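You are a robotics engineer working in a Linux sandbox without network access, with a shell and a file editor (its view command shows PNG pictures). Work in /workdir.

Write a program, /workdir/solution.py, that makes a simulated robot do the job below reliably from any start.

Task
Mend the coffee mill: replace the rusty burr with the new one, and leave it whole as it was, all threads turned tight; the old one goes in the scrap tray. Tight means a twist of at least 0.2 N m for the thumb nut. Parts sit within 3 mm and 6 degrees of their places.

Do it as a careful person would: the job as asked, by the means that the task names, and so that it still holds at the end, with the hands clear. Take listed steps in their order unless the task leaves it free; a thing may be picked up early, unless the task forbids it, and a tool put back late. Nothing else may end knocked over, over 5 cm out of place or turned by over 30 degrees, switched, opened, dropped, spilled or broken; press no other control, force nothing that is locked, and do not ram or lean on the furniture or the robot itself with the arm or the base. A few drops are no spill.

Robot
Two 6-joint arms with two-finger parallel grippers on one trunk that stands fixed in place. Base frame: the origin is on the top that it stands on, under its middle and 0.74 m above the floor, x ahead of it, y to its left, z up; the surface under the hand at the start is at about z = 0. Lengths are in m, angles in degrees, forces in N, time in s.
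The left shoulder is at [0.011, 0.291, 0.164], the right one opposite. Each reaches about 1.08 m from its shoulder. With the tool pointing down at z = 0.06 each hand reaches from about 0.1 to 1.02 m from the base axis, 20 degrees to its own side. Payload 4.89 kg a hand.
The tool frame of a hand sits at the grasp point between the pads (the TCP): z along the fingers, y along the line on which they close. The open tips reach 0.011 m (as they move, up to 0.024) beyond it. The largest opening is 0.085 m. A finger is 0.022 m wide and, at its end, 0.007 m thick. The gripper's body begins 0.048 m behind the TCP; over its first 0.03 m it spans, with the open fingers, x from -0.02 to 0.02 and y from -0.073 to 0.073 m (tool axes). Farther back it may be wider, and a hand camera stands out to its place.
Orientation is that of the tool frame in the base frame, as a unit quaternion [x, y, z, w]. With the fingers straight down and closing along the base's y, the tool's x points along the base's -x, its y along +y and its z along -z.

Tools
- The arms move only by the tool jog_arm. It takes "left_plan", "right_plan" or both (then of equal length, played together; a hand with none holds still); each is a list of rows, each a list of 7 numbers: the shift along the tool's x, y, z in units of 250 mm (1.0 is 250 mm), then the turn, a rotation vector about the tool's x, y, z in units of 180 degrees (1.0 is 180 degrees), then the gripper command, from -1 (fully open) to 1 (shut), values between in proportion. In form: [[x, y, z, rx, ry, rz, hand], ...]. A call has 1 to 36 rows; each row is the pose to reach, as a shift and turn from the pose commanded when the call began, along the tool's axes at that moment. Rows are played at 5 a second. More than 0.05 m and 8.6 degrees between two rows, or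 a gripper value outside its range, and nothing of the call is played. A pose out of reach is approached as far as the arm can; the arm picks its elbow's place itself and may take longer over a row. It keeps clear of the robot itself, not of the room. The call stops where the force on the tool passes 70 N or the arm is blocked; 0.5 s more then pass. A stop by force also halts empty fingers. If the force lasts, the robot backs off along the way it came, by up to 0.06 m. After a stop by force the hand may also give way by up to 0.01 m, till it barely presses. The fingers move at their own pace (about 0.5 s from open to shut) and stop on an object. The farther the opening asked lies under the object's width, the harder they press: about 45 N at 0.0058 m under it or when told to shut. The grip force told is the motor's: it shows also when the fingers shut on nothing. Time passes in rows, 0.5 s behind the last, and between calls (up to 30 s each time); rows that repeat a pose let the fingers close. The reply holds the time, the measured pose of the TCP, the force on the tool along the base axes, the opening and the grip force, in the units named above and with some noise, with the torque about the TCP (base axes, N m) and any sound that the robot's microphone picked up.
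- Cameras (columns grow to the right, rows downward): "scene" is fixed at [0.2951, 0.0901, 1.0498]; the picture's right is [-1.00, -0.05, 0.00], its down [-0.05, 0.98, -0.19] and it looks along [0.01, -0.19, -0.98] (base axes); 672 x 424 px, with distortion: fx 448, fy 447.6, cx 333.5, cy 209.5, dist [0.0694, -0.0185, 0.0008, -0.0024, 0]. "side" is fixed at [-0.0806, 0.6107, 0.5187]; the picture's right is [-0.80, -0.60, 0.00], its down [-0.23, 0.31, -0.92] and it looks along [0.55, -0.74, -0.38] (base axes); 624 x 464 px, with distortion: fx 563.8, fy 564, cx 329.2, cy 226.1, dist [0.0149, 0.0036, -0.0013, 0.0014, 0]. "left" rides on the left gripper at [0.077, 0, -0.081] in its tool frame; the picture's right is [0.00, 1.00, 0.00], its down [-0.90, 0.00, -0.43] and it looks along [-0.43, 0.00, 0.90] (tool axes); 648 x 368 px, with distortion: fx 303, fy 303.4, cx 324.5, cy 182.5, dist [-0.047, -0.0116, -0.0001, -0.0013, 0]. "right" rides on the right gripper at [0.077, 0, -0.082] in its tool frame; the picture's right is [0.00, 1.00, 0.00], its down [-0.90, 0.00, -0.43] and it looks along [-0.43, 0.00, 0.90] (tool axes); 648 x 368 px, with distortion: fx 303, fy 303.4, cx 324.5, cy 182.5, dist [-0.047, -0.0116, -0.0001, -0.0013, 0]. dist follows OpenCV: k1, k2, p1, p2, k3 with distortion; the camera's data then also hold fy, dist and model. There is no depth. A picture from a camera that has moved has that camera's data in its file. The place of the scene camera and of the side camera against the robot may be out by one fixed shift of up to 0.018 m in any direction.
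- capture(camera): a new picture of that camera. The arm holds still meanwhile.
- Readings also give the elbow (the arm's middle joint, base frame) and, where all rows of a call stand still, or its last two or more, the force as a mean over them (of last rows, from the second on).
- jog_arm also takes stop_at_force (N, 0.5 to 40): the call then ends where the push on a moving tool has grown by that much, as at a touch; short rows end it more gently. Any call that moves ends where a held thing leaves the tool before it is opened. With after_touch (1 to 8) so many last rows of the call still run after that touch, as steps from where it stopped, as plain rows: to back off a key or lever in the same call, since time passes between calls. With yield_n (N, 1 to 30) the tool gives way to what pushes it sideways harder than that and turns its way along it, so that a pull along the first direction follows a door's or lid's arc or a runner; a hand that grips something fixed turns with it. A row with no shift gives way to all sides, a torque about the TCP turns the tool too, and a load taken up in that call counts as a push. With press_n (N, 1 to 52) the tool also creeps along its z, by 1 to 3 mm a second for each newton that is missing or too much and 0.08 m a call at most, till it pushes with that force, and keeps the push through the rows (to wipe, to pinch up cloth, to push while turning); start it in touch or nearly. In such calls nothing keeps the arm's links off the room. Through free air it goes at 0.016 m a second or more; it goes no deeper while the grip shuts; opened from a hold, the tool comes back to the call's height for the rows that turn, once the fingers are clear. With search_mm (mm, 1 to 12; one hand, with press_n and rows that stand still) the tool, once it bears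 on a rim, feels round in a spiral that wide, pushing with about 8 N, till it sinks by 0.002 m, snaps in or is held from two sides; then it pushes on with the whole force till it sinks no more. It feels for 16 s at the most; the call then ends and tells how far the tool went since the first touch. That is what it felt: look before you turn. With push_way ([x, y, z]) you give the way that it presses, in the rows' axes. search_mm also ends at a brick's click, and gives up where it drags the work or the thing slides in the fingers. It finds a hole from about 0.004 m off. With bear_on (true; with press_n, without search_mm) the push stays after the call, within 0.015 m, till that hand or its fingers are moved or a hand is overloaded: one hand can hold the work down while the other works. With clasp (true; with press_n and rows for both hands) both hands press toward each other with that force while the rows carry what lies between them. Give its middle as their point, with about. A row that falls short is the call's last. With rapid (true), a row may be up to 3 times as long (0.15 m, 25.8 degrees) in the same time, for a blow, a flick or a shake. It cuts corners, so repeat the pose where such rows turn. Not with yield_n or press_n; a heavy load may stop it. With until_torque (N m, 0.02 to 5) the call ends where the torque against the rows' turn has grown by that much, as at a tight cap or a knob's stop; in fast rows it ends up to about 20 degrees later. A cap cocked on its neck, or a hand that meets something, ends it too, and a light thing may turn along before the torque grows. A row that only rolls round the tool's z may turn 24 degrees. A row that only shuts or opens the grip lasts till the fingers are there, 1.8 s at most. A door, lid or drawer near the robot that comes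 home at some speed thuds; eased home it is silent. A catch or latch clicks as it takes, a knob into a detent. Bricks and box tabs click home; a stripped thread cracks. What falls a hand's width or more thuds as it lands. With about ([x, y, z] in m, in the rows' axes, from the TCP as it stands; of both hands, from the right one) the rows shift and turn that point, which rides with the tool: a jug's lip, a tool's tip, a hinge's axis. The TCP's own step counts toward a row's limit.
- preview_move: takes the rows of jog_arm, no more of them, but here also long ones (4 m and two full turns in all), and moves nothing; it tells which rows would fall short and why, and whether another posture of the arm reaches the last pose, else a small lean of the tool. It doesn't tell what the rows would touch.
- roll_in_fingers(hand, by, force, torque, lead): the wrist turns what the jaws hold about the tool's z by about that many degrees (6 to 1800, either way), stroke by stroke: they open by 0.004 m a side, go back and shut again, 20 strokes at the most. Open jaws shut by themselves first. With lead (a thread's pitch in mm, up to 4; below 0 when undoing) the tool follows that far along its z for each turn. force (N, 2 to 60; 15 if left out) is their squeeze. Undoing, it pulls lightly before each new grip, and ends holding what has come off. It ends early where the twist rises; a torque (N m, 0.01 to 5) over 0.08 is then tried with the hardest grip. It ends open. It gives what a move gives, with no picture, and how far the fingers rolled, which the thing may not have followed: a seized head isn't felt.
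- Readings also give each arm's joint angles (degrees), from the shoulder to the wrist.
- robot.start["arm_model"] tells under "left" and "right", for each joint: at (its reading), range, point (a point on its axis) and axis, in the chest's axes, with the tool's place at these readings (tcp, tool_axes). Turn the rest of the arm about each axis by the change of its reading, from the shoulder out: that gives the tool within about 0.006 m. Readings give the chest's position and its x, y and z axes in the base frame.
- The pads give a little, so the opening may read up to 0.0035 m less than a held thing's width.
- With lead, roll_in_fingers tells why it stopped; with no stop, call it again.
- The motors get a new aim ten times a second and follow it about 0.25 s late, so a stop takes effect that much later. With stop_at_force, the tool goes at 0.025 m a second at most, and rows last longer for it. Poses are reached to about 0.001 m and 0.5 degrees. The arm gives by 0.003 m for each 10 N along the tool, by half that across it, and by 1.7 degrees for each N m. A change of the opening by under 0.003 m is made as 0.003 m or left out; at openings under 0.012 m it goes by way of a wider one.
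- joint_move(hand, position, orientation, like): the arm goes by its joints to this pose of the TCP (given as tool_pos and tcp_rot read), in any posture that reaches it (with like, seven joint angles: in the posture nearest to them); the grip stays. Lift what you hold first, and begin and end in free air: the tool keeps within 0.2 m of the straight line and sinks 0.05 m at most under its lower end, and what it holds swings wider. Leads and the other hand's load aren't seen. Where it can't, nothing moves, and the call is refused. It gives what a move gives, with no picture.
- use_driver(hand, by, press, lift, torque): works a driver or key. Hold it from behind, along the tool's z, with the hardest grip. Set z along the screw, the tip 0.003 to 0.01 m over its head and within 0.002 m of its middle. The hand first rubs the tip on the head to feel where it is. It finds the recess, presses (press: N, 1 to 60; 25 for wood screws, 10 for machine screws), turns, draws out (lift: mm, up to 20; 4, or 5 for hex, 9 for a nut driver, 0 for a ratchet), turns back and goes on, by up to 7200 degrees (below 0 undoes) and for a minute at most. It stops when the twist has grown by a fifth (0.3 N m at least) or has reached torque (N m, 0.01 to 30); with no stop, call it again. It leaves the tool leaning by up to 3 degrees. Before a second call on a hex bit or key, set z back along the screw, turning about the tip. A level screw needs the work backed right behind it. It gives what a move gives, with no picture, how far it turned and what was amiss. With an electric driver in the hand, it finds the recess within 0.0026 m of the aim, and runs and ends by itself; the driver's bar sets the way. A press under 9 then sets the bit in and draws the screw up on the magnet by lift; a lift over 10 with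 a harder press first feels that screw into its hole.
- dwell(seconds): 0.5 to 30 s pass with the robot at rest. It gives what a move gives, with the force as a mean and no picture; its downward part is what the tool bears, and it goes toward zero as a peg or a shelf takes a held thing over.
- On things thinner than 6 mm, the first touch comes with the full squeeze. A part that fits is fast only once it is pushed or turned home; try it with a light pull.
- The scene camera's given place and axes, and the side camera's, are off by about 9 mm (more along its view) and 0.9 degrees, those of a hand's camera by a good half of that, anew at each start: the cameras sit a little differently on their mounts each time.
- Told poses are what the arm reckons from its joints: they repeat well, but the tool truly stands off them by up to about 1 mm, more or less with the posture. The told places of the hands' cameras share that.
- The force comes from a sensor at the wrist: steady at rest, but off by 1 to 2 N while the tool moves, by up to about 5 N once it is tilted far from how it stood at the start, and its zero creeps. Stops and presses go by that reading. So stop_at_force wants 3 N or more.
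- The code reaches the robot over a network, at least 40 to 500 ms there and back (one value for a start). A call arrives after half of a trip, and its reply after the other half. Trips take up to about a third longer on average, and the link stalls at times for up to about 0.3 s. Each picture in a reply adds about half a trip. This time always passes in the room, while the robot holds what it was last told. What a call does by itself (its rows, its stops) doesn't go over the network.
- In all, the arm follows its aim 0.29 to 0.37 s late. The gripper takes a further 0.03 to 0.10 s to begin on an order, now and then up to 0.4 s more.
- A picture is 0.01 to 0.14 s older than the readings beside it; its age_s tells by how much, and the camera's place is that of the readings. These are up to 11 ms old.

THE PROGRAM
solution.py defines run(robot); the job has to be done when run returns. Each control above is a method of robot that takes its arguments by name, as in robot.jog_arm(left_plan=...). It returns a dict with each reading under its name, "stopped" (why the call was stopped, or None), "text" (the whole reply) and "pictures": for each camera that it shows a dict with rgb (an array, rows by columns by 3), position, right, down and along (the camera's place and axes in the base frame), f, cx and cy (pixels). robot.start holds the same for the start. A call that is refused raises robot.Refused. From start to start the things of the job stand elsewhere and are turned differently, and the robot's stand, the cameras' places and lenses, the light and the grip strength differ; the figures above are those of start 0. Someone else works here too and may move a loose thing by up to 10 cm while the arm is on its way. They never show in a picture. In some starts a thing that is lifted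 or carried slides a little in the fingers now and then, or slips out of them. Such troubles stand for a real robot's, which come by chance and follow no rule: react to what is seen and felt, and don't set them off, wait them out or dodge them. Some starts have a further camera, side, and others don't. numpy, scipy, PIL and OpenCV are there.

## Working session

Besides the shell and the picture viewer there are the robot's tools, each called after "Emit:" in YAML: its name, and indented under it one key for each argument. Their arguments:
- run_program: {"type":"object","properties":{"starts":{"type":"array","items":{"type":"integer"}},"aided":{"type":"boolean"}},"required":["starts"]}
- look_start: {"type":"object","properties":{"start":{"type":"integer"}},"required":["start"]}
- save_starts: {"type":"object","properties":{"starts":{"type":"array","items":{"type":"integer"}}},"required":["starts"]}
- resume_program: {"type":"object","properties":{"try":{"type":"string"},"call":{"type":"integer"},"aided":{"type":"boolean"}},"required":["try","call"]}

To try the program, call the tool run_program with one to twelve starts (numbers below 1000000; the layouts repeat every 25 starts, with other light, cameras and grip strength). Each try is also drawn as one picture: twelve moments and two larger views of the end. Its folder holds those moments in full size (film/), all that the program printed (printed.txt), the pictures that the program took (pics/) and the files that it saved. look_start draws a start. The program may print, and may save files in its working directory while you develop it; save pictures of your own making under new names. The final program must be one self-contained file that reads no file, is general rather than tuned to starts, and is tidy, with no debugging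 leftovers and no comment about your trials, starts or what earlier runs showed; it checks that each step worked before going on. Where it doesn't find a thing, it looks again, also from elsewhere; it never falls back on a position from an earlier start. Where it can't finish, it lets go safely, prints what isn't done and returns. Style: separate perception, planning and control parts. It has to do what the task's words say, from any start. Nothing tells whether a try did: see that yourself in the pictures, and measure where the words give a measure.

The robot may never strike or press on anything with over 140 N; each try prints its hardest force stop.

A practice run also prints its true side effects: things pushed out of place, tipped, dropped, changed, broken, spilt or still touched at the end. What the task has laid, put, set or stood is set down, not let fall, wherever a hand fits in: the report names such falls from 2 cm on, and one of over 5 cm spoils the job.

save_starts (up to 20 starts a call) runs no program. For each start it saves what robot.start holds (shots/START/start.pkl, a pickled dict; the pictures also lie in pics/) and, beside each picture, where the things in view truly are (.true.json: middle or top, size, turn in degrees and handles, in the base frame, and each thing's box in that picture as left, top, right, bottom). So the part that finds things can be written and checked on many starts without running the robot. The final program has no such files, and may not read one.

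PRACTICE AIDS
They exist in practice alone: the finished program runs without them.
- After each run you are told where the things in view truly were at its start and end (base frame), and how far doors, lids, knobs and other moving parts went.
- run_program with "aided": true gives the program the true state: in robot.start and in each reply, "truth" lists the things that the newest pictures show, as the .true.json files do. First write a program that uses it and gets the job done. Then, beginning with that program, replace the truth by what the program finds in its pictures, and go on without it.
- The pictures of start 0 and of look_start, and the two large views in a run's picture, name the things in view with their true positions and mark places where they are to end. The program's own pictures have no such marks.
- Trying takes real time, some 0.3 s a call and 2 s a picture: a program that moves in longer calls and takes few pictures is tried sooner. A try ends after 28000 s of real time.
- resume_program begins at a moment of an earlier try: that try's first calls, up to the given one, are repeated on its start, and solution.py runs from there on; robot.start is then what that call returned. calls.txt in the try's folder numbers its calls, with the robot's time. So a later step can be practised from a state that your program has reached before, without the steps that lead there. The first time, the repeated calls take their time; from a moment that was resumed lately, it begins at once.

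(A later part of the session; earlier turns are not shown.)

```bash
cd /workdir; ls -la . src dev runs; wc -l src/*.py dev/*.py; cat src/a_geometry.py
```

```text
.:
total 40
drwxr-xr-x  8 agent agent 4096 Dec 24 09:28 .
drwxr-xr-x 22 root  root  4096 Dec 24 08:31 ..
drwxr-xr-x  2 agent agent 4096 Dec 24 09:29 dev
drwxr-xr-x  2 agent agent 4096 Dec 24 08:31 pics
drwxr-xr-x  8 agent agent 4096 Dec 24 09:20 runs
drwxr-xr-x 42 agent agent 4096 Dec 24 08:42 shots
-rw-r--r--  1 agent agent 5729 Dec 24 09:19 solution.py
drwxr-xr-x  2 agent agent 4096 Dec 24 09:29 src
drwxr-xr-x  3 agent agent 4096 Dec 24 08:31 start0

dev:
total 64
drwxr-xr-x 2 agent agent 4096 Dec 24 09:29 .
drwxr-xr-x 8 agent agent 4096 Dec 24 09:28 ..
-rw-r--r-- 1 agent agent  987 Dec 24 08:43 e1.py
-rw-r--r-- 1 agent agent 1127 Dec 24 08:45 e2.py
-rw-r--r-- 1 agent agent 1382 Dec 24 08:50 e3.py
-rw-r--r-- 1 agent agent 3081 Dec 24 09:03 e4.py
-rw-r--r-- 1 agent agent 4094 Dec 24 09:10 e5.py
-rw-r--r-- 1 agent agent 3121 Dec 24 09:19 e6.py
-rw-r--r-- 1 agent agent 1328 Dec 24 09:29 e7.py
-rw-r--r-- 1 agent agent 3435 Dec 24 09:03 lib0.py
-rw-r--r-- 1 agent agent 2608 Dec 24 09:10 lib1.py
-rw-r--r-- 1 agent agent  868 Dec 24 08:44 mont.py
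-rw-r--r-- 1 agent agent 1427 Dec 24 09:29 rec.py
-rw-r--r-- 1 agent agent  758 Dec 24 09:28 tk.py
-rw-r--r-- 1 agent agent 1990 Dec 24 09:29 tp.py
-rw-r--r-- 1 agent agent 1941 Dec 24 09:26 tri.py

runs:
total 32
drwxr-xr-x 8 agent agent 4096 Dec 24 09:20 .
drwxr-xr-x 8 agent agent 4096 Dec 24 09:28 ..
drwxr-xr-x 4 agent agent 4096 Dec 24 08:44 003_start15
drwxr-xr-x 4 agent agent 4096 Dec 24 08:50 004_start15
drwxr-xr-x 4 agent agent 4096 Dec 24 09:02 005_start15
drwxr-xr-x 4 agent agent 4096 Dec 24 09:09 006_start15
drwxr-xr-x 4 agent agent 4096 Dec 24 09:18 007_start15
drwxr-xr-x 4 agent agent 4096 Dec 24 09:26 008_start15

src:
total 48
drwxr-xr-x 2 agent agent  4096 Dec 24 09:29 .
drwxr-xr-x 8 agent agent  4096 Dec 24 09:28 ..
-rw-r--r-- 1 agent agent  8409 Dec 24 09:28 a_geometry.py
-rw-r--r-- 1 agent agent   276 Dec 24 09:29 b_perception.py
-rw-r--r-- 1 agent agent 14246 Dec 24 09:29 c_planning.py
-rw-r--r-- 1 agent agent  4987 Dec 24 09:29 d_control.py
  224 src/a_geometry.py
    5 src/b_perception.py
  279 src/c_planning.py
  117 src/d_control.py
   19 dev/e1.py
   25 dev/e2.py
   28 dev/e3.py
   64 dev/e4.py
   64 dev/e5.py
   50 dev/e6.py
   21 dev/e7.py
   73 dev/lib0.py
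   42 dev/lib1.py
   17 dev/mont.py
   33 dev/rec.py
   11 dev/tk.py
   30 dev/tp.py
   32 dev/tri.py
 1134 total
"""Mend the coffee mill: strip it, swap the burr, build it up again and tighten the thumb nut.

The file has five parts: geometry and the models of the things, perception, planning,
control, and the job that ties them together. Lengths are in m, angles in degrees.
"""
import itertools
from dataclasses import dataclass, field

import cv2
import numpy as np
from scipy import ndimage
from scipy.spatial.transform import Rotation

# ======================================================================================
# Geometry and models
# ======================================================================================

UP = np.array([0.0, 0.0, 1.0])
FINGERS_DOWN = np.diag([-1.0, 1.0, -1.0])


def unit(v):
    return v / np.maximum(np.linalg.norm(v, axis=-1, keepdims=True), 1e-12)


def wrap(angle, period=360.0):
    return (angle + period / 2) % period - period / 2


def turn(x=0.0, y=0.0, z=0.0):
    """The matrix of a rotation vector."""
    return cv2.Rodrigues(np.radians([x, y, z]))[0]


def rotation_vector(R):
    return Rotation.from_matrix(R).as_rotvec(degrees=True)


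class Pose:
    """A place p and axes R; poses compose with @."""

    def __init__(self, p=(0.0, 0.0, 0.0), R=None):
        self.p = np.array(p, float)
        self.R = np.eye(3) if R is None else R

    def __matmul__(self, other):
        return Pose(self.apply(other.p), self.R @ other.R)

    def apply(self, points):
        return np.asarray(points) @ self.R.T + self.p

    def inverse(self):
        return Pose(-self.R.T @ self.p, self.R.T)

    def shifted(self, shift):
        return Pose(self.p + shift, self.R)

    def raised(self, height):
        return self.shifted(height * UP)

    @property
    def yaw(self):
        """The turn about the vertical that is left when the tilt is taken out."""
        R = self.R
        return float(np.degrees(np.arctan2(R[1, 0] - R[0, 1], R[0, 0] + R[1, 1])))

    @property
    def tilt(self):
        return float(np.degrees(np.arccos(np.clip(self.R[2, 2], -1, 1))))


def standing(x, y, yaw=0.0, z=0.0):
    return Pose((x, y, z), turn(z=yaw))


def tool_axes(yaw, lean=0.0):
    """Fingers down, turned by yaw; a lean above 0 lifts the camera over the fingertips."""
    return turn(z=yaw) @ FINGERS_DOWN @ turn(y=lean)


def gap(a, b):
    """The level distance between two poses."""
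    return float(np.linalg.norm((a.p - b.p)[:2]))


class Solid:
    """A convex piece between two level polygons, with sample points along its edges."""

    def __init__(self, material, bottom, top):
        n = len(bottom)
        self.material = material
        self.corners = np.vstack([bottom, top])
        sides = unit(np.cross(np.roll(bottom, -1, 0) - bottom, top - bottom))
        self.normals = np.vstack([sides, -UP, UP])
        self.offsets = np.sum(self.normals * np.vstack([bottom, bottom[0], top[0]]), axis=1)
        points, tangents, faces = [], [], []
        for i in range(n):
            j = (i + 1) % n
            for a, b, pair in ((bottom[i], bottom[j], (i, n)), (top[i], top[j], (i, n + 1)),
                               (bottom[j], top[j], (i, j))):
                count = int(np.clip(np.linalg.norm(b - a) / 0.004, 1, 20))
                points += [a + (b - a) * (k + 0.5) / count for k in range(count)]
                tangents += [unit(b - a)] * count
                faces += [pair] * count
        self.points, self.tangents, self.faces = map(np.array, (points, tangents, faces))

    def outline(self, eye):
        """The edge points, with their directions, that are on the outline as seen from eye."""
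        facing = self.normals @ eye > self.offsets
        chosen = facing[self.faces[:, 0]] != facing[self.faces[:, 1]]
        return self.points[chosen], self.tangents[chosen]

    def entry(self, eye, points, grow):
        """Where the rays from eye (0) through the points (1) enter the piece; inf for a miss."""
        rate = (points - eye) @ self.normals.T
        rate[np.abs(rate) < 1e-12] = 1e-12
        reach = (self.offsets + grow - self.normals @ eye) / rate
        first = np.where(rate < 0, reach, 0).max(axis=1)
        last = np.where(rate > 0, reach, np.inf).min(axis=1)
        return np.where(first < last, first, np.inf)


def circle(radius, z, count, x=0.0):
    angles = 2 * np.pi * np.arange(count) / count
    return np.stack([x + radius * np.cos(angles), radius * np.sin(angles), np.full(count, z)], 1)


def lathe(material, *profile, x=0.0, sides=32):
    """A body of revolution through (radius, height) pairs, as a list of pieces."""
    rings = [circle(r / np.sqrt(np.cos(np.pi / sides)), z, sides, x) for r, z in profile]
    return [Solid(material, low, high) for low, high in zip(rings, rings[1:])]


def block(material, xs, ys, zs, top_xs=None, top_ys=None):
    """A box, or a wedge if its top has other limits, as a list of one piece."""
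    def ring(across, along, z):
        (x0, x1), (y0, y1) = sorted(across), sorted(along)
        return np.array([[x0, y0, z], [x1, y0, z], [x1, y1, z], [x0, y1, z]])
    return [Solid(material, ring(xs, ys, zs[0]), ring(top_xs or xs, top_ys or ys, zs[1]))]


def slab(material, half_x, half_y, zs):
    return block(material, (-half_x, half_x), (-half_y, half_y), zs)


@dataclass(eq=False)
class Thing:
    """A model in its own frame: z up from the middle of its foot."""
    name: str
    solids: list
    marks: tuple = ()       # circles (radius, height) that show on its upper faces
    is_round: bool = True
    seat: float = 0.0       # the height of its foot in the whole mill
    corners: np.ndarray = field(init=False)

    def __post_init__(self):
        self.corners = np.vstack([solid.corners for solid in self.solids])


SHAFT_TOP = 0.192
THREAD_PITCH = 0.00125
THREAD_LENGTH = 0.007
KNOB_X = 0.0835
TRAY_FLOOR = 0.004


def burr_model(name, material):
    return Thing(name, lathe(material, (0.0175, 0), (0.0175, 0.010), (0.009, 0.028)),
                 marks=((0.009, 0.028), (0.0048, 0.028)), seat=0.090)


BOX = Thing("mill box",
            slab("wood", 0.064, 0.064, (0, 0.008)) + slab("wood", 0.056, 0.056, (0.008, 0.08))
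            + slab("wood", 0.062, 0.062, (0.08, 0.088))
            + lathe("black", (0.039, 0.088), (0.037, 0.098))
            + lathe("steel", (0.004, 0.098), (0.004, SHAFT_TOP), sides=12), is_round=False)
NEW_BURR = burr_model("new burr", "steel")
OLD_BURR = burr_model("rusty burr", "rust")
HOPPER = Thing("hopper", lathe("black", (0.029, 0), (0.029, 0.028), (0.043, 0.040), (0.043, 0.052)),
               seat=0.090)
COVER = Thing("cover",
              lathe("brass", (0.038, 0), (0.038, 0.007))
              + lathe("brass", (0.044, 0.007), (0.044, 0.009), (0.012, 0.019), (0.012, 0.033)),
              marks=((0.0048, 0.033),), seat=0.135)
CRANK = Thing("crank",
              lathe("steel", (0.013, 0), (0.013, 0.014))
              + block("steel", (0.010, 0.092), (-0.007, 0.007), (0.001, 0.005))
              + lathe("knob", (0.006, 0.005), (0.0135, 0.020), (0.0135, 0.030), (0.007, 0.037),
                      x=KNOB_X, sides=24),
              marks=((0.0048, 0.014),), is_round=False, seat=0.168)
NUT = Thing("thumb nut",
            lathe("brass", (0.0135, 0), (0.0135, 0.014), (0.011, 0.018), (0.006, 0.022)),
            seat=0.182)
TRAY = Thing("scrap tray", slab("red", 0.065, 0.055, (0, 0.022)), is_round=False)
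LEAFLET = Thing("leaflet",
                block("paper", (-0.097, 0.097), (-0.21, 0.21), (0, 0.265), top_xs=(0.050, 0.056)),
                is_round=False)
STACK = (OLD_BURR, HOPPER, COVER, CRANK, NUT)

MAX_OPENING = 0.085
PAD_HALF_WIDTH = 0.011


def tip_reach(opening):
    """How far the fingertips stand beyond the TCP; they move on an arc."""
    return 0.024 - 0.0572 + np.sqrt(0.0572 ** 2 - (opening / 2 - 0.006) ** 2)


def finger_model(opening):
    """Both fingers with their links, in the tool's frame."""
    tip, half = tip_reach(opening), opening / 2
    solids = []
    for s in (-1, 1):
        solids += block("black", (-0.0115, 0.0115), (s * half, s * (half + 0.016)),
                        (tip - 0.040, tip), top_ys=(s * half, s * (half + 0.009)))
        solids += block("black", (-0.018, 0.018), (s * 0.004, s * 0.075), (-0.075, tip - 0.034),
                        top_xs=(-0.014, 0.014), top_ys=(s * half, s * (half + 0.036)))
    return Thing("fingers", solids)


class Trouble(Exception):
    """A step cannot be done."""
```

```bash
cd /workdir; cat src/b_perception.py src/c_planning.py
```

```text
def camera_pose(picture):
    axes = np.stack([picture["right"], picture["down"], picture["along"]], axis=1)
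    return Pose(picture["position"], Rotation.from_matrix(axes).as_matrix())
class View:
    def __init__(self, picture, correction): self.told = camera_pose(picture)
# ======================================================================================
# Planning
# ======================================================================================

def ball_row(a, b, radius, count):
    """Balls (x, y, z, radius) along the line from a to b; a and b may be rows of points."""
    a, b = np.asarray(a, float)[..., None, :], np.asarray(b, float)[..., None, :]
    centres = a + (b - a) * np.linspace(0, 1, count)[:, None]
    return np.concatenate([centres, np.full(centres.shape[:-1] + (1,), radius)], axis=-1)


MAST = np.vstack([ball_row((0, 0, 0.02), (0, 0, 0.08), 0.055, 3),
                  ball_row((0.05, 0, 0.11), (-0.12, 0, 0.11), 0.035, 6),
                  ball_row((0, 0, 0.11), (-0.165, 0, 0.77), 0.03, 20),
                  ball_row((-0.11, -0.06, 0.89), (-0.11, 0.06, 0.89), 0.07, 3)])


def hand_balls(opening):
    """Balls in the tool's frame that cover the fingers, the gripper and its camera."""
    tip, half = tip_reach(opening), opening / 2
    balls = [(0, 0, -0.072, 0.026), (0, 0, -0.110, 0.042), (0, 0, -0.145, 0.042),
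             (0.085, 0, -0.095, 0.032), (0.06, 0, -0.13, 0.025)]
    for s in (-1, 1):
        balls += [(0, s * (half + 0.003), tip - 0.011, 0.011),
                  (0, s * (half + 0.007), tip - 0.028, 0.013),
                  (0, s * (half + 0.020), tip - 0.052, 0.018),
                  (0, s * 0.028, -0.070, 0.024), (0, s * 0.055, -0.068, 0.020)]
    return np.array(balls)


class Kinematics:
    """One arm in its elbow-up posture: joint angles and link places for poses of the tool."""

    UPPER_ARM, FOREARM, WRIST_LINK, HAND = 0.425, 0.392, 0.100, 0.242
    SHOULDER_OFFSET, WRIST_OFFSET = 0.138, 0.134

    def __init__(self, start, side):
        model = start["arm_model"][side]
        self.base = np.array(start["chest position"]) + model["point"][0]
        self.inward = 1.0 if side == "right" else -1.0
        self.limits = np.delete(np.array(model["range"]), 2, axis=0)

    def solve(self, poses):
        """Joint angles (nan where out of reach) and balls that cover the links, per pose."""
        p, R = np.array([a.p for a in poses]), np.array([a.R for a in poses])
        x, z = R[:, :, 0], R[:, :, 2]
        wrist = p - self.HAND * z
        d = wrist - self.base
        with np.errstate(invalid="ignore"):
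            heading = (np.arctan2(d[:, 1], d[:, 0])
                       - np.arcsin(self.inward * self.WRIST_OFFSET / np.hypot(d[:, 0], d[:, 1])))
            ahead = np.stack([np.cos(heading), np.sin(heading), 0 * heading], 1)
            left = np.cross(UP, ahead)
            link = unit(np.cross(z, left))
            knuckle = wrist - self.WRIST_LINK * link
            out, high = np.sum((knuckle - self.base) * ahead, 1), knuckle[:, 2] - self.base[2]
            bend = np.arccos((out ** 2 + high ** 2 - self.UPPER_ARM ** 2 - self.FOREARM ** 2)
                             / (2 * self.UPPER_ARM * self.FOREARM))
            bend[np.sum(d * ahead, 1) < 0.09] = np.nan
            flex = np.arccos(self.inward * np.sum(z * left, 1))
        lift = np.arctan2(out, high) - np.arctan2(self.FOREARM * np.sin(bend),
                                                  self.UPPER_ARM + self.FOREARM * np.cos(bend))
        dip = np.arctan2(-link[:, 2], np.sum(link * ahead, 1))
        roll = self.inward * np.arctan2(np.sum(np.cross(x, link) * z, 1), -np.sum(x * link, 1))
        joints = np.degrees(np.stack([self.inward * heading, lift, bend, lift + bend - dip,
                                      flex, roll], 1))
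        side = self.inward * left
        base = self.base + 0 * side
        elbow = base + self.UPPER_ARM * (np.sin(lift)[:, None] * ahead + np.cos(lift)[:, None] * UP)
        offset = self.SHOULDER_OFFSET * side
        cuff = knuckle - self.WRIST_OFFSET * side
        balls = np.concatenate([
            ball_row(base * [1, 1, 0], base, 0.072, 4),
            ball_row(base, base + offset, 0.068, 4),
            ball_row(base + offset, elbow + offset, 0.055, 10),
            ball_row(elbow + offset, elbow, 0.068, 4),
            ball_row(elbow, cuff, 0.046, 10),
            ball_row(cuff - 0.015 * side, knuckle, 0.046, 4),
            ball_row(knuckle - 0.02 * link, wrist, 0.046, 4),
            ball_row(wrist - 0.02 * z, wrist + 0.07 * z, 0.046, 3)], axis=1)
        return joints, balls

    def slack(self, joints):
        """Degrees left to the nearest joint limit or to a stretched elbow or wrist."""
        low, high = self.limits.T.copy()
        low[2], low[4], high[4] = 20.0, 15.0, 165.0
        return np.nan_to_num(np.minimum(joints - low, high - joints).min(axis=1), nan=-1.0)

    def rest_pose(self):
        """Folded up over its own base, with the shoulder swung away from the work."""
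        heading = self.inward * 72.0
        p = self.base + turn(z=heading) @ [0.14, self.inward * self.WRIST_OFFSET, 0.46]
        return Pose(p, tool_axes(heading))


def split_axes(R):
    """The tool's yaw and the lean (a rotation vector about its own x and y) that remains."""
    yaw = Pose(R=R @ FINGERS_DOWN).yaw
    return yaw, rotation_vector(tool_axes(yaw).T @ R)


def line(start, goal, step=0.04, winding=0):
    """Poses from just after start to goal; winding adds whole turns about the vertical."""
    (yaw0, lean0), (yaw1, lean1) = split_axes(start.R), split_axes(goal.R)
    swing = wrap(yaw1 - yaw0) + 360.0 * winding
    angle = np.hypot(swing, np.linalg.norm(lean1 - lean0))
    count = max(1, int(np.ceil(max(np.linalg.norm(goal.p - start.p) / step, angle / 7.5))))
    return [Pose(start.p + s * (goal.p - start.p),
                 tool_axes(yaw0 + s * swing) @ turn(*(lean0 + s * (lean1 - lean0))))
            for s in np.arange(1, count + 1) / count]


@dataclass
class Grip:
    """A way to hold a thing: the tool's pose in the thing's frame and the openings."""
    tool: Pose
    width: float
    opening: float


def upright_grips(tip_height, width, opening, yaws=range(0, 360, 15)):
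    place = UP * (tip_height + tip_reach(width))
    return [Grip(Pose(place, tool_axes(yaw)), width, opening) for yaw in yaws]


def leaning_grips(corner_height, width, opening, radii=(0.0,), lean=41.0):
    """Grips with the pads' lower corners, which keep the hand's body away from the shaft."""
    grips = []
    for yaw, radius in itertools.product(range(0, 360, 15), radii):
        R = tool_axes(yaw, lean)
        corner = R @ [-PAD_HALF_WIDTH, radius, tip_reach(width)]
        grips.append(Grip(Pose(UP * corner_height - corner, R), width, opening))
    return grips


BURR_GRIPS = leaning_grips(0.0012, 0.0365, 0.043)
GRIPS = {
    NUT: upright_grips(0.002, 0.027, 0.046),
    CRANK: upright_grips(0.002, 0.026, 0.046, yaws=(0, 180)),
    COVER: upright_grips(0.0205, 0.024, 0.044),
    HOPPER: leaning_grips(0.0388, 0.0053, 0.015, radii=(-0.0405, 0.0405)),
    OLD_BURR: BURR_GRIPS,
    NEW_BURR: BURR_GRIPS,
}


class Planner:
    """Chooses poses and routes that keep an arm and its load clear of everything known."""

    GOOD, LEAST = 0.025, 0.004

    def __init__(self, start, world):
        self.world = world
        self.arms = {side: Kinematics(start, side) for side in ("left", "right")}
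        self.hands = {}

    def body(self, side, poses, opening):
        joints, links = self.arms[side].solve(poses)
        balls = hand_balls(opening)
        hand = np.array([np.c_[pose.apply(balls[:, :3]), balls[:, 3]] for pose in poses])
        return joints, links, hand

    def robot_balls(self, hand):
        """The mast and the other arm."""
        other = next(h for h in self.hands.values() if h is not hand)
        _, links, fingers = self.body(other.side, [other.pose], other.opening)
        balls = np.vstack([MAST, links[0], fingers[0]])
        return balls[np.isfinite(balls).all(axis=1)]

    def distance(self, balls, ignore=()):
        """The distance of each ball from the nearest thing."""
        nearest = np.full(balls.shape[:-1], 0.2)
        for thing, pose in self.world.items():
            if thing in ignore:
                continue
            local = pose.inverse().apply(balls[..., :3])
            near = np.all((local > thing.corners.min(0) - 0.15)
                          & (local < thing.corners.max(0) + 0.15), axis=-1)
            for solid in thing.solids:
                away = (local[near] @ solid.normals.T - solid.offsets).max(axis=1)
                nearest[near] = np.minimum(nearest[near], away - balls[near][:, 3])
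        return nearest

    def check(self, hand, poses, opening, touching=()):
        """Clearance and joint angles at each pose.

        The fingers and the load may come up to the things named in touching.
        """
        def apart(a, b):
            between = np.linalg.norm(a[:, :, None, :3] - b[:, None, :, :3], axis=-1)
            return (between - a[:, :, None, 3] - b[:, None, :, 3]).min(axis=(1, 2))

        joints, links, gripper = self.body(hand.side, poses, opening)
        moving = np.concatenate([links[:, 5:], gripper], axis=1)
        rooms = [self.distance(links[:, 5:]).min(axis=1),
                 self.distance(gripper, touching).min(axis=1),
                 apart(moving, self.robot_balls(hand)[None]) - 0.008,
                 apart(moving[:, 31:], links[:, :18]) - 0.008,
                 apart(gripper, links[:, 22:33]),
                 (moving[:, :-10, 2] - moving[:, :-10, 3]).min(axis=1)]
        if hand.load:
            points = np.array([(pose @ hand.hold).apply(hand.load.corners[::3]) for pose in poses])
            load = np.concatenate([points, np.full(points.shape[:2] + (1,), 0.002)], axis=-1)
            rooms.append(self.distance(load, touching).min(axis=1))
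        room = np.nan_to_num(np.min(rooms, axis=0), nan=-1.0)
        return np.where(self.arms[hand.side].slack(joints) > 1.0, room, -1.0), joints

    def rank(self, hand, poses, opening, touching=(), lift=0.0):
        """The indices of the poses that can be taken and left straight upward, best first."""
        room, slack = np.full(len(poses), np.inf), np.full(len(poses), np.inf)
        for height in np.linspace(lift, 0, 1 + int(np.ceil(lift / 0.045))):
            there, joints = self.check(hand, [a.raised(height) for a in poses], opening, touching)
            room = np.minimum(room, there)
            slack = np.minimum(slack, self.arms[hand.side].slack(joints))
        now = self.arms[hand.side].solve([hand.pose])[0]
        travel = np.nan_to_num(np.abs(joints - now)).max(axis=1)
        merit = np.minimum(room / 0.035, 1) * 2 + np.minimum(slack / 30, 1) - travel / 300
        return [i for i in np.argsort(-merit) if room[i] >= self.LEAST]

    def route(self, hand, goal, opening):
        """A clear way to goal: straight if that will do, else over the things."""
        start, best, best_room = hand.pose, None, -1.0
        ends = self.check(hand, [start, goal], opening)[0]
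        heights = [max(start.p[2], goal.p[2])]
        heights += [z for z in (0.27, 0.33, 0.41) if z > heights[0] + 0.02]
        ways = [(0.0, None)] + list(itertools.product((0.0, 0.08, 0.18), heights))
        outward = unit(((start.p + goal.p) / 2 - self.arms[hand.side].base) * [1, 1, 0] + [0.2, 0, 0])
        for (bow, height), winding in itertools.product(ways, (0, 1, -1)):
            path = self.way(start, goal, height, bow * outward, winding)
            joints = self.arms[hand.side].solve([start] + path)[0]
            if not np.all(np.abs(np.diff(joints, axis=0)) < 60):
                continue
            room = self.check(hand, path, opening)[0]
            for end, end_room in zip((start, goal), ends):
                away = np.array([np.linalg.norm(a.p - end.p) for a in path])
                if 0 <= end_room + 0.01 < self.GOOD + 0.01:
                    room[(away < 0.06) & (room >= end_room - 0.001)] = self.GOOD
            if room.min() >= self.GOOD:
                return path
            if room.min() > best_room:
                best, best_room = path, room.min()
        if best_room < self.LEAST:
            raise Trouble(f"there is no clear way for the {hand.side} arm")
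        return best

    @staticmethod
    def way(start, goal, height, bow, winding):
        """Up to a height, across on a line that bows out in its middle, and down."""
        if height is None:
            return line(start, goal, winding=winding)
        a, b = start.raised(height - start.p[2]), goal.raised(height - goal.p[2])
        across = line(a, b, 0.025 if bow.any() else 0.04, winding)
        across = [pose.shifted(bow * np.sin(np.pi * (i + 1) / len(across)))
                  for i, pose in enumerate(across)]
        stations = [start, a] + across + [goal]
        return [pose for u, v in zip(stations, stations[1:]) for pose in line(u, v, 0.041)
                if not (np.allclose(u.p, v.p) and np.allclose(u.R, v.R))] or [goal]

    def free_spots(self, hand, thing):
        """Poses on the table for a part: with room around it, near the mill, handy for the arm."""
        feet = [pose.apply(t.corners)[:, :2] for t, pose in self.world.items()]
        feet += [arm.base[None, :2] for arm in self.arms.values()]
        table = cv2.convexHull(np.vstack(feet).astype(np.float32))
        mill, base = self.world[BOX], self.arms[hand.side].base
        yaws = (0,) if thing.is_round else range(0, 360, 45)
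        spots = [standing(x, y, yaw) for x in np.arange(0.14, 0.56, 0.025)
                 for y in np.arange(-0.35, 0.36, 0.025) for yaw in yaws
                 if cv2.pointPolygonTest(table, (x, y), True) > 0]
        points = np.array([spot.apply(thing.corners[::5]) for spot in spots])
        room = self.distance(np.concatenate([points, 0 * points[..., :1]], axis=-1)).min(axis=1)
        reach = np.array([np.linalg.norm((spot.p - base)[:2]) for spot in spots])
        cost = (np.array([gap(spot, mill) for spot in spots]) + 6 * np.maximum(0.06 - room, 0)
                + 2 * np.maximum(np.abs(reach - 0.5) - 0.12, 0)
                + 2 * np.maximum(0.16 - points[..., 0].min(axis=1), 0))
        if NEW_BURR in self.world:
            cost += [3 * max(0.2 - gap(spot, self.world[NEW_BURR]), 0) for spot in spots]
        return [spots[i] for i in np.argsort(cost) if room[i] > 0.025]
```

```bash
cd /workdir; cat src/d_control.py dev/rec.py dev/e7.py dev/tp.py dev/mont.py
```

```text
# ======================================================================================
# Control
# ======================================================================================

def grip_command(opening):
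    return float(np.clip(1 - 2 * opening / MAX_OPENING, -1, 1))


class Hand:
    """One arm with its gripper and camera. It keeps track of the pose last commanded."""

    ROLL_STEP = 23.6

    def __init__(self, robot, side):
        self.robot, self.side = robot, side
        self.reading = robot.start
        self.pose = self.measured
        self.asked = self.opening
        self.load = None
        self.hold = None
        picture = robot.start["pictures"].get(side) or self.picture()
        self.mount = self.pose.inverse() @ camera_pose(picture)
        self.correction = Pose()

    @property
    def measured(self):
        return Pose(self.reading[f"{self.side}_tool_pos"],
                    Rotation.from_quat(self.reading[f"{self.side}_tcp_rot"]).as_matrix())

    @property
    def opening(self):
        return float(np.clip(self.reading[f"{self.side}_gripper_width"], 0, MAX_OPENING))

    @property
    def force(self):
        return np.array(self.reading[f"{self.side}_wrist_force"], float)

    @property
    def twist(self):
        return float(self.reading[f"{self.side}_ft_torque"][2])

    @property
    def wrist_roll(self):
        """The last joint's angle, growing as the downward tool turns anticlockwise from above."""
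        angle = self.reading[f"{self.side}_joint angles"][-1]
        return angle if self.side == "left" else -angle

    def picture(self):
        return self.robot.capture(camera=self.side)["pictures"][self.side]

    def look(self):
        view = View(self.picture(), self.correction)
        view.tool = view.told @ self.mount.inverse()
        view.fingers = finger_model(self.opening)
        return view

    def jog(self, rows, **options):
        """Play rows of (shift, rotation vector, opening); tell whether the call was stopped."""
        plan = [[float(v) for v in (*np.divide(shift, 0.25), *np.divide(angles, 180.0),
                                    grip_command(opening))] for shift, angles, opening in rows]
        self.reading = self.robot.jog_arm(**{f"{self.side}_plan": plan}, **options)
        shift, angles, self.asked = rows[-1]
        aim, now = self.pose @ Pose(shift, turn(*angles)), self.measured
        miss = aim.inverse() @ now
        miss_angles = rotation_vector(miss.R)
        stopped = bool(self.reading["stopped"])
        if (stopped or "press_n" in options or "out of reach" in self.reading["text"]
                or np.linalg.norm(miss.p) > 0.012 or np.linalg.norm(miss_angles) > 5):
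            self.pose = now
        elif len(rows) > 2 and plan[-1] == plan[-3] and np.linalg.norm(shift) > 0.004:
            self.pose = aim @ Pose(0.4 * miss.p, turn(*(0.4 * miss_angles)))
        else:
            self.pose = aim
        return stopped

    def follow(self, poses, opening=None, rest=2, **options):
        """Go through the poses and rest on the last; tell whether the move was stopped."""
        opening = self.asked if opening is None else opening
        poses = list(poses) + [poses[-1]] * rest
        while poses:
            rows, origin = [], self.pose.inverse()
            while poses and len(rows) < 36:
                step = origin @ poses[0]
                angles = rotation_vector(step.R)
                if rows and np.linalg.norm(angles) > 170:
                    break
                rows.append((step.p, angles, opening))
                goal = poses.pop(0)
            if self.jog(rows, **options) or np.linalg.norm(goal.p - self.pose.p) > 0.004:
                return True
        return False

    def slide(self, goal, step=0.02, force=None, rest=0):
        """Go straight to goal, or until the push grows by force; tell whether it was stopped."""
        options = {"stop_at_force": force} if force else {}
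        return self.follow(line(self.pose, goal, step), rest=rest, **options)

    def set_opening(self, opening):
        self.jog([((0, 0, 0), (0, 0, 0), opening)])

    def stand_still(self):
        self.jog([((0, 0, 0), (0, 0, 0), self.asked)] * 2)

    def roll(self, angle, opening, place=None, step=ROLL_STEP, **options):
        """Set the fingers, then roll about the tool's z while the TCP goes to place."""
        count = max(1, int(np.ceil(abs(angle) / step)))
        shift = np.zeros(3) if place is None else self.pose.inverse().apply(place)
        first = 0 if opening != self.asked else 1
        return self.jog([(shift * k / count, (0, 0, angle * k / count), opening)
                         for k in range(first, count + 1)], **options)

    def feel_for_hole(self):
        """Spiral about with a light downward push until the load sinks."""
        way = [float(v) for v in self.pose.R.T @ -UP]
        self.jog([((0, 0, 0), (0, 0, 0), self.asked)] * 3, press_n=4, search_mm=4, push_way=way)




import pickle as _pickle
class _Recorder:
    def __init__(self, robot):
        self._robot, self.start, self.Refused = robot, robot.start, robot.Refused
        self.log = [('start', {}, robot.start)]
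    def __getattr__(self, name):
        def call(**kw):
            r = getattr(self._robot, name)(**kw)
            self.log.append((name, kw, r)); return r
        return call
_run = run
def run(robot):
    rec = _Recorder(robot)
    globals()['REC'] = rec
    try: _run(rec)
    finally:
        log = []
        for n, kw, r in rec.log:
            r = dict(r); r['pictures'] = {c: dict(p, rgb=cv2.imencode('.png', p['rgb'])[1].tobytes()) for c, p in r['pictures'].items()}
            log.append((n, kw, r))
        for i in range(0, len(log), 60): _pickle.dump(log[i:i+60], open(f'log{i//60:02d}.pkl', 'wb'))
def TRUTH(r):
    names = {'coffee mill box': BOX, 'new burr': NEW_BURR, 'rusty burr': OLD_BURR, 'mill hopper': HOPPER, 'hopper cover': COVER, 'mill crank': CRANK, 'thumb nut': NUT, 'scrap tray': TRAY, 'leaflet': LEAFLET}
    W = {}
    for t in r.get('truth', []):
        th = names[t['name']]
        if 'centre' not in t: W.setdefault(th, standing(*t['top'][:2], t['yaw'])); continue
        P = standing(*t['centre'][:2], t['yaw'] + (90 if th is LEAFLET else 0), t['centre'][2] - t['size'][2]/2)
        if th is CRANK: P = P @ Pose((-0.042, 0, 0))
        P.ttilt = t['tilt']; W[th] = P
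    return W
def run(robot):
    world = {}
    pl = Planner(robot.start, world)
    L, R = Hand(robot, 'left'), Hand(robot, 'right'); pl.hands = {'left': L, 'right': R}
    def go(h, goal, op=0.085):
        st = h.follow(pl.route(h, goal, op), op)
        print(h.side, h.reading['time'], st, np.round((h.measured.p - goal.p)*1000, 1), h.reading[h.side+'_joint angles'], [l[:150] for l in h.reading['text'].split('\n') if not l.startswith(('left_', 'right_', 'chest', 'time', 'left joints', 'right joints'))])
    go(L, Pose((0.36, 0.15, 0.40), tool_axes(0, 12))); L.look()
    go(R, pl.arms['right'].rest_pose())
    go(L, Pose((0.29, -0.2, 0.38), tool_axes(0, 15))); L.look()
    world.update(TRUTH(robot.log[-1][2]))
    m = world[BOX]
    for yaw, lean, z, d in [(40, 0, 0.25, 0.02), (-20, 20, 0.30, -0.03), (-80, 0, 0.235, 0), (-140, 0, 0.25, 0.02)]:
        Rm = tool_axes(yaw, lean)
        go(L, Pose(m.p + UP*z - Rm[:, 0]*d, Rm)); L.look()
    for thing, grips in ((NEW_BURR, BURR_GRIPS),):
        poses = [world[thing] @ g.tool for g in grips]
        order = pl.rank(L, poses, 0.05, (thing,), 0.07); print(order)
        if order:
            go(L, poses[order[0]].raised(0.07), 0.05); L.look()
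            L.slide(poses[order[0]].raised(0.003), rest=2); L.look(); print(L.reading['stopped'], L.measured.p - poses[order[0]].p)
import pickle, json, glob, time
src=''.join(open(f'src/{n}.py').read() for n in ('a_geometry','b_perception','c_planning','d_control'))
exec(src+'\ndef run(r): pass\n'+open('dev/rec.py').read())
class Fake: pass
for s in range(25):
    st=pickle.load(open(f'shots/{s}/start.pkl','rb')); f=Fake(); f.start=st
    T=TRUTH({'truth':sum([json.load(open(x))['things'] for x in glob.glob(f'shots/{s}/pics/*.true.json')],[])})
    world=dict(T); pl=Planner(st,world); L,R=Hand(f,'left'),Hand(f,'right'); pl.hands={'left':L,'right':R}
    t0=time.time(); out=[]
    def go(h,g,op=0.085):
        try:
            path=pl.route(h,g,op); out.append(f'{len(path)}:{pl.check(h,path,op)[0].min()*1000:.0f}')
        except Trouble: out.append('FAIL')
        h.pose=g
    go(L, Pose((0.36, 0.15, 0.40), tool_axes(0, 12))); go(R, pl.arms['right'].rest_pose()); go(L, Pose((0.29, -0.2, 0.38), tool_axes(0, 15)))
    m=world[BOX]
    for yaw, lean, z, d in [(40, 0, 0.25, 0.02), (-20, 20, 0.30, -0.03), (-80, 0, 0.235, 0), (-140, 0, 0.25, 0.02)]:
        Rm = tool_axes(yaw, lean); go(L, Pose(m.p + UP*z - Rm[:, 0]*d, Rm))
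    world[OLD_BURR]=m.raised(0.09)
    for th in (NUT,CRANK,COVER,HOPPER,OLD_BURR,NEW_BURR):
        poses=[world[th]@g.tool for g in GRIPS[th]]; touch=(th,) if th is NEW_BURR else (BOX,)+tuple(t for t in STACK if world[t].p[2]>0.05)
        o=pl.rank(L,poses,GRIPS[th][0].opening,touch,0.1)
        out.append(f'| {th.name[:3]} {len(o)}'+(f' {pl.check(L,[poses[o[0]]],0.045,touch)[0][0]*1000:.0f}' if o else ''))
        if th is NEW_BURR: break
        g=GRIPS[th][o[0]]; del world[th]
        sp=world[TRAY].raised(0.004) if th is OLD_BURR else pl.free_spots(L,th)[0]
        out.append(f'({sp.p[0]:.2f},{sp.p[1]:.2f}) {len(pl.rank(L,[sp@x.tool for x in GRIPS[th]],0.045,(TRAY,) if th is OLD_BURR else (),0.07))}'); world[th]=sp
    print(s,*out,f'{time.time()-t0:.1f}s')
w=dict(world); del world[NUT]
P=[w[NUT]@x.tool for x in GRIPS[NUT]][:3]; print(P[0].p, pl.check(L,P,0.045))
import sys
from PIL import Image, ImageDraw
import argparse
ap=argparse.ArgumentParser(); ap.add_argument('files',nargs='+'); ap.add_argument('-o',default='/tmp/m.png'); ap.add_argument('-c',type=int,default=2); ap.add_argument('-s',type=float,default=1); ap.add_argument('-r',action='store_true'); ap.add_argument('--crop')
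a=ap.parse_args()
ims=[]
for f in a.files:
    im=Image.open(f).convert('RGB')
    if a.crop: im=im.crop(tuple(map(int,a.crop.split(','))))
    if a.r: im=im.rotate(180)
    im=im.resize((int(im.width*a.s),int(im.height*a.s)),Image.LANCZOS)
    ImageDraw.Draw(im).text((2,2),'/'.join(f.split('/')[-3:]).replace('pics/',''),fill=(0,255,0))
    ims.append(im)
w=max(i.width for i in ims);h=max(i.height for i in ims)
W=Image.new('RGB',(w*a.c,h*((len(ims)+a.c-1)//a.c)))
for i,im in enumerate(ims): W.paste(im,((i%a.c)*w,(i//a.c)*h))
W.save(a.o)
```

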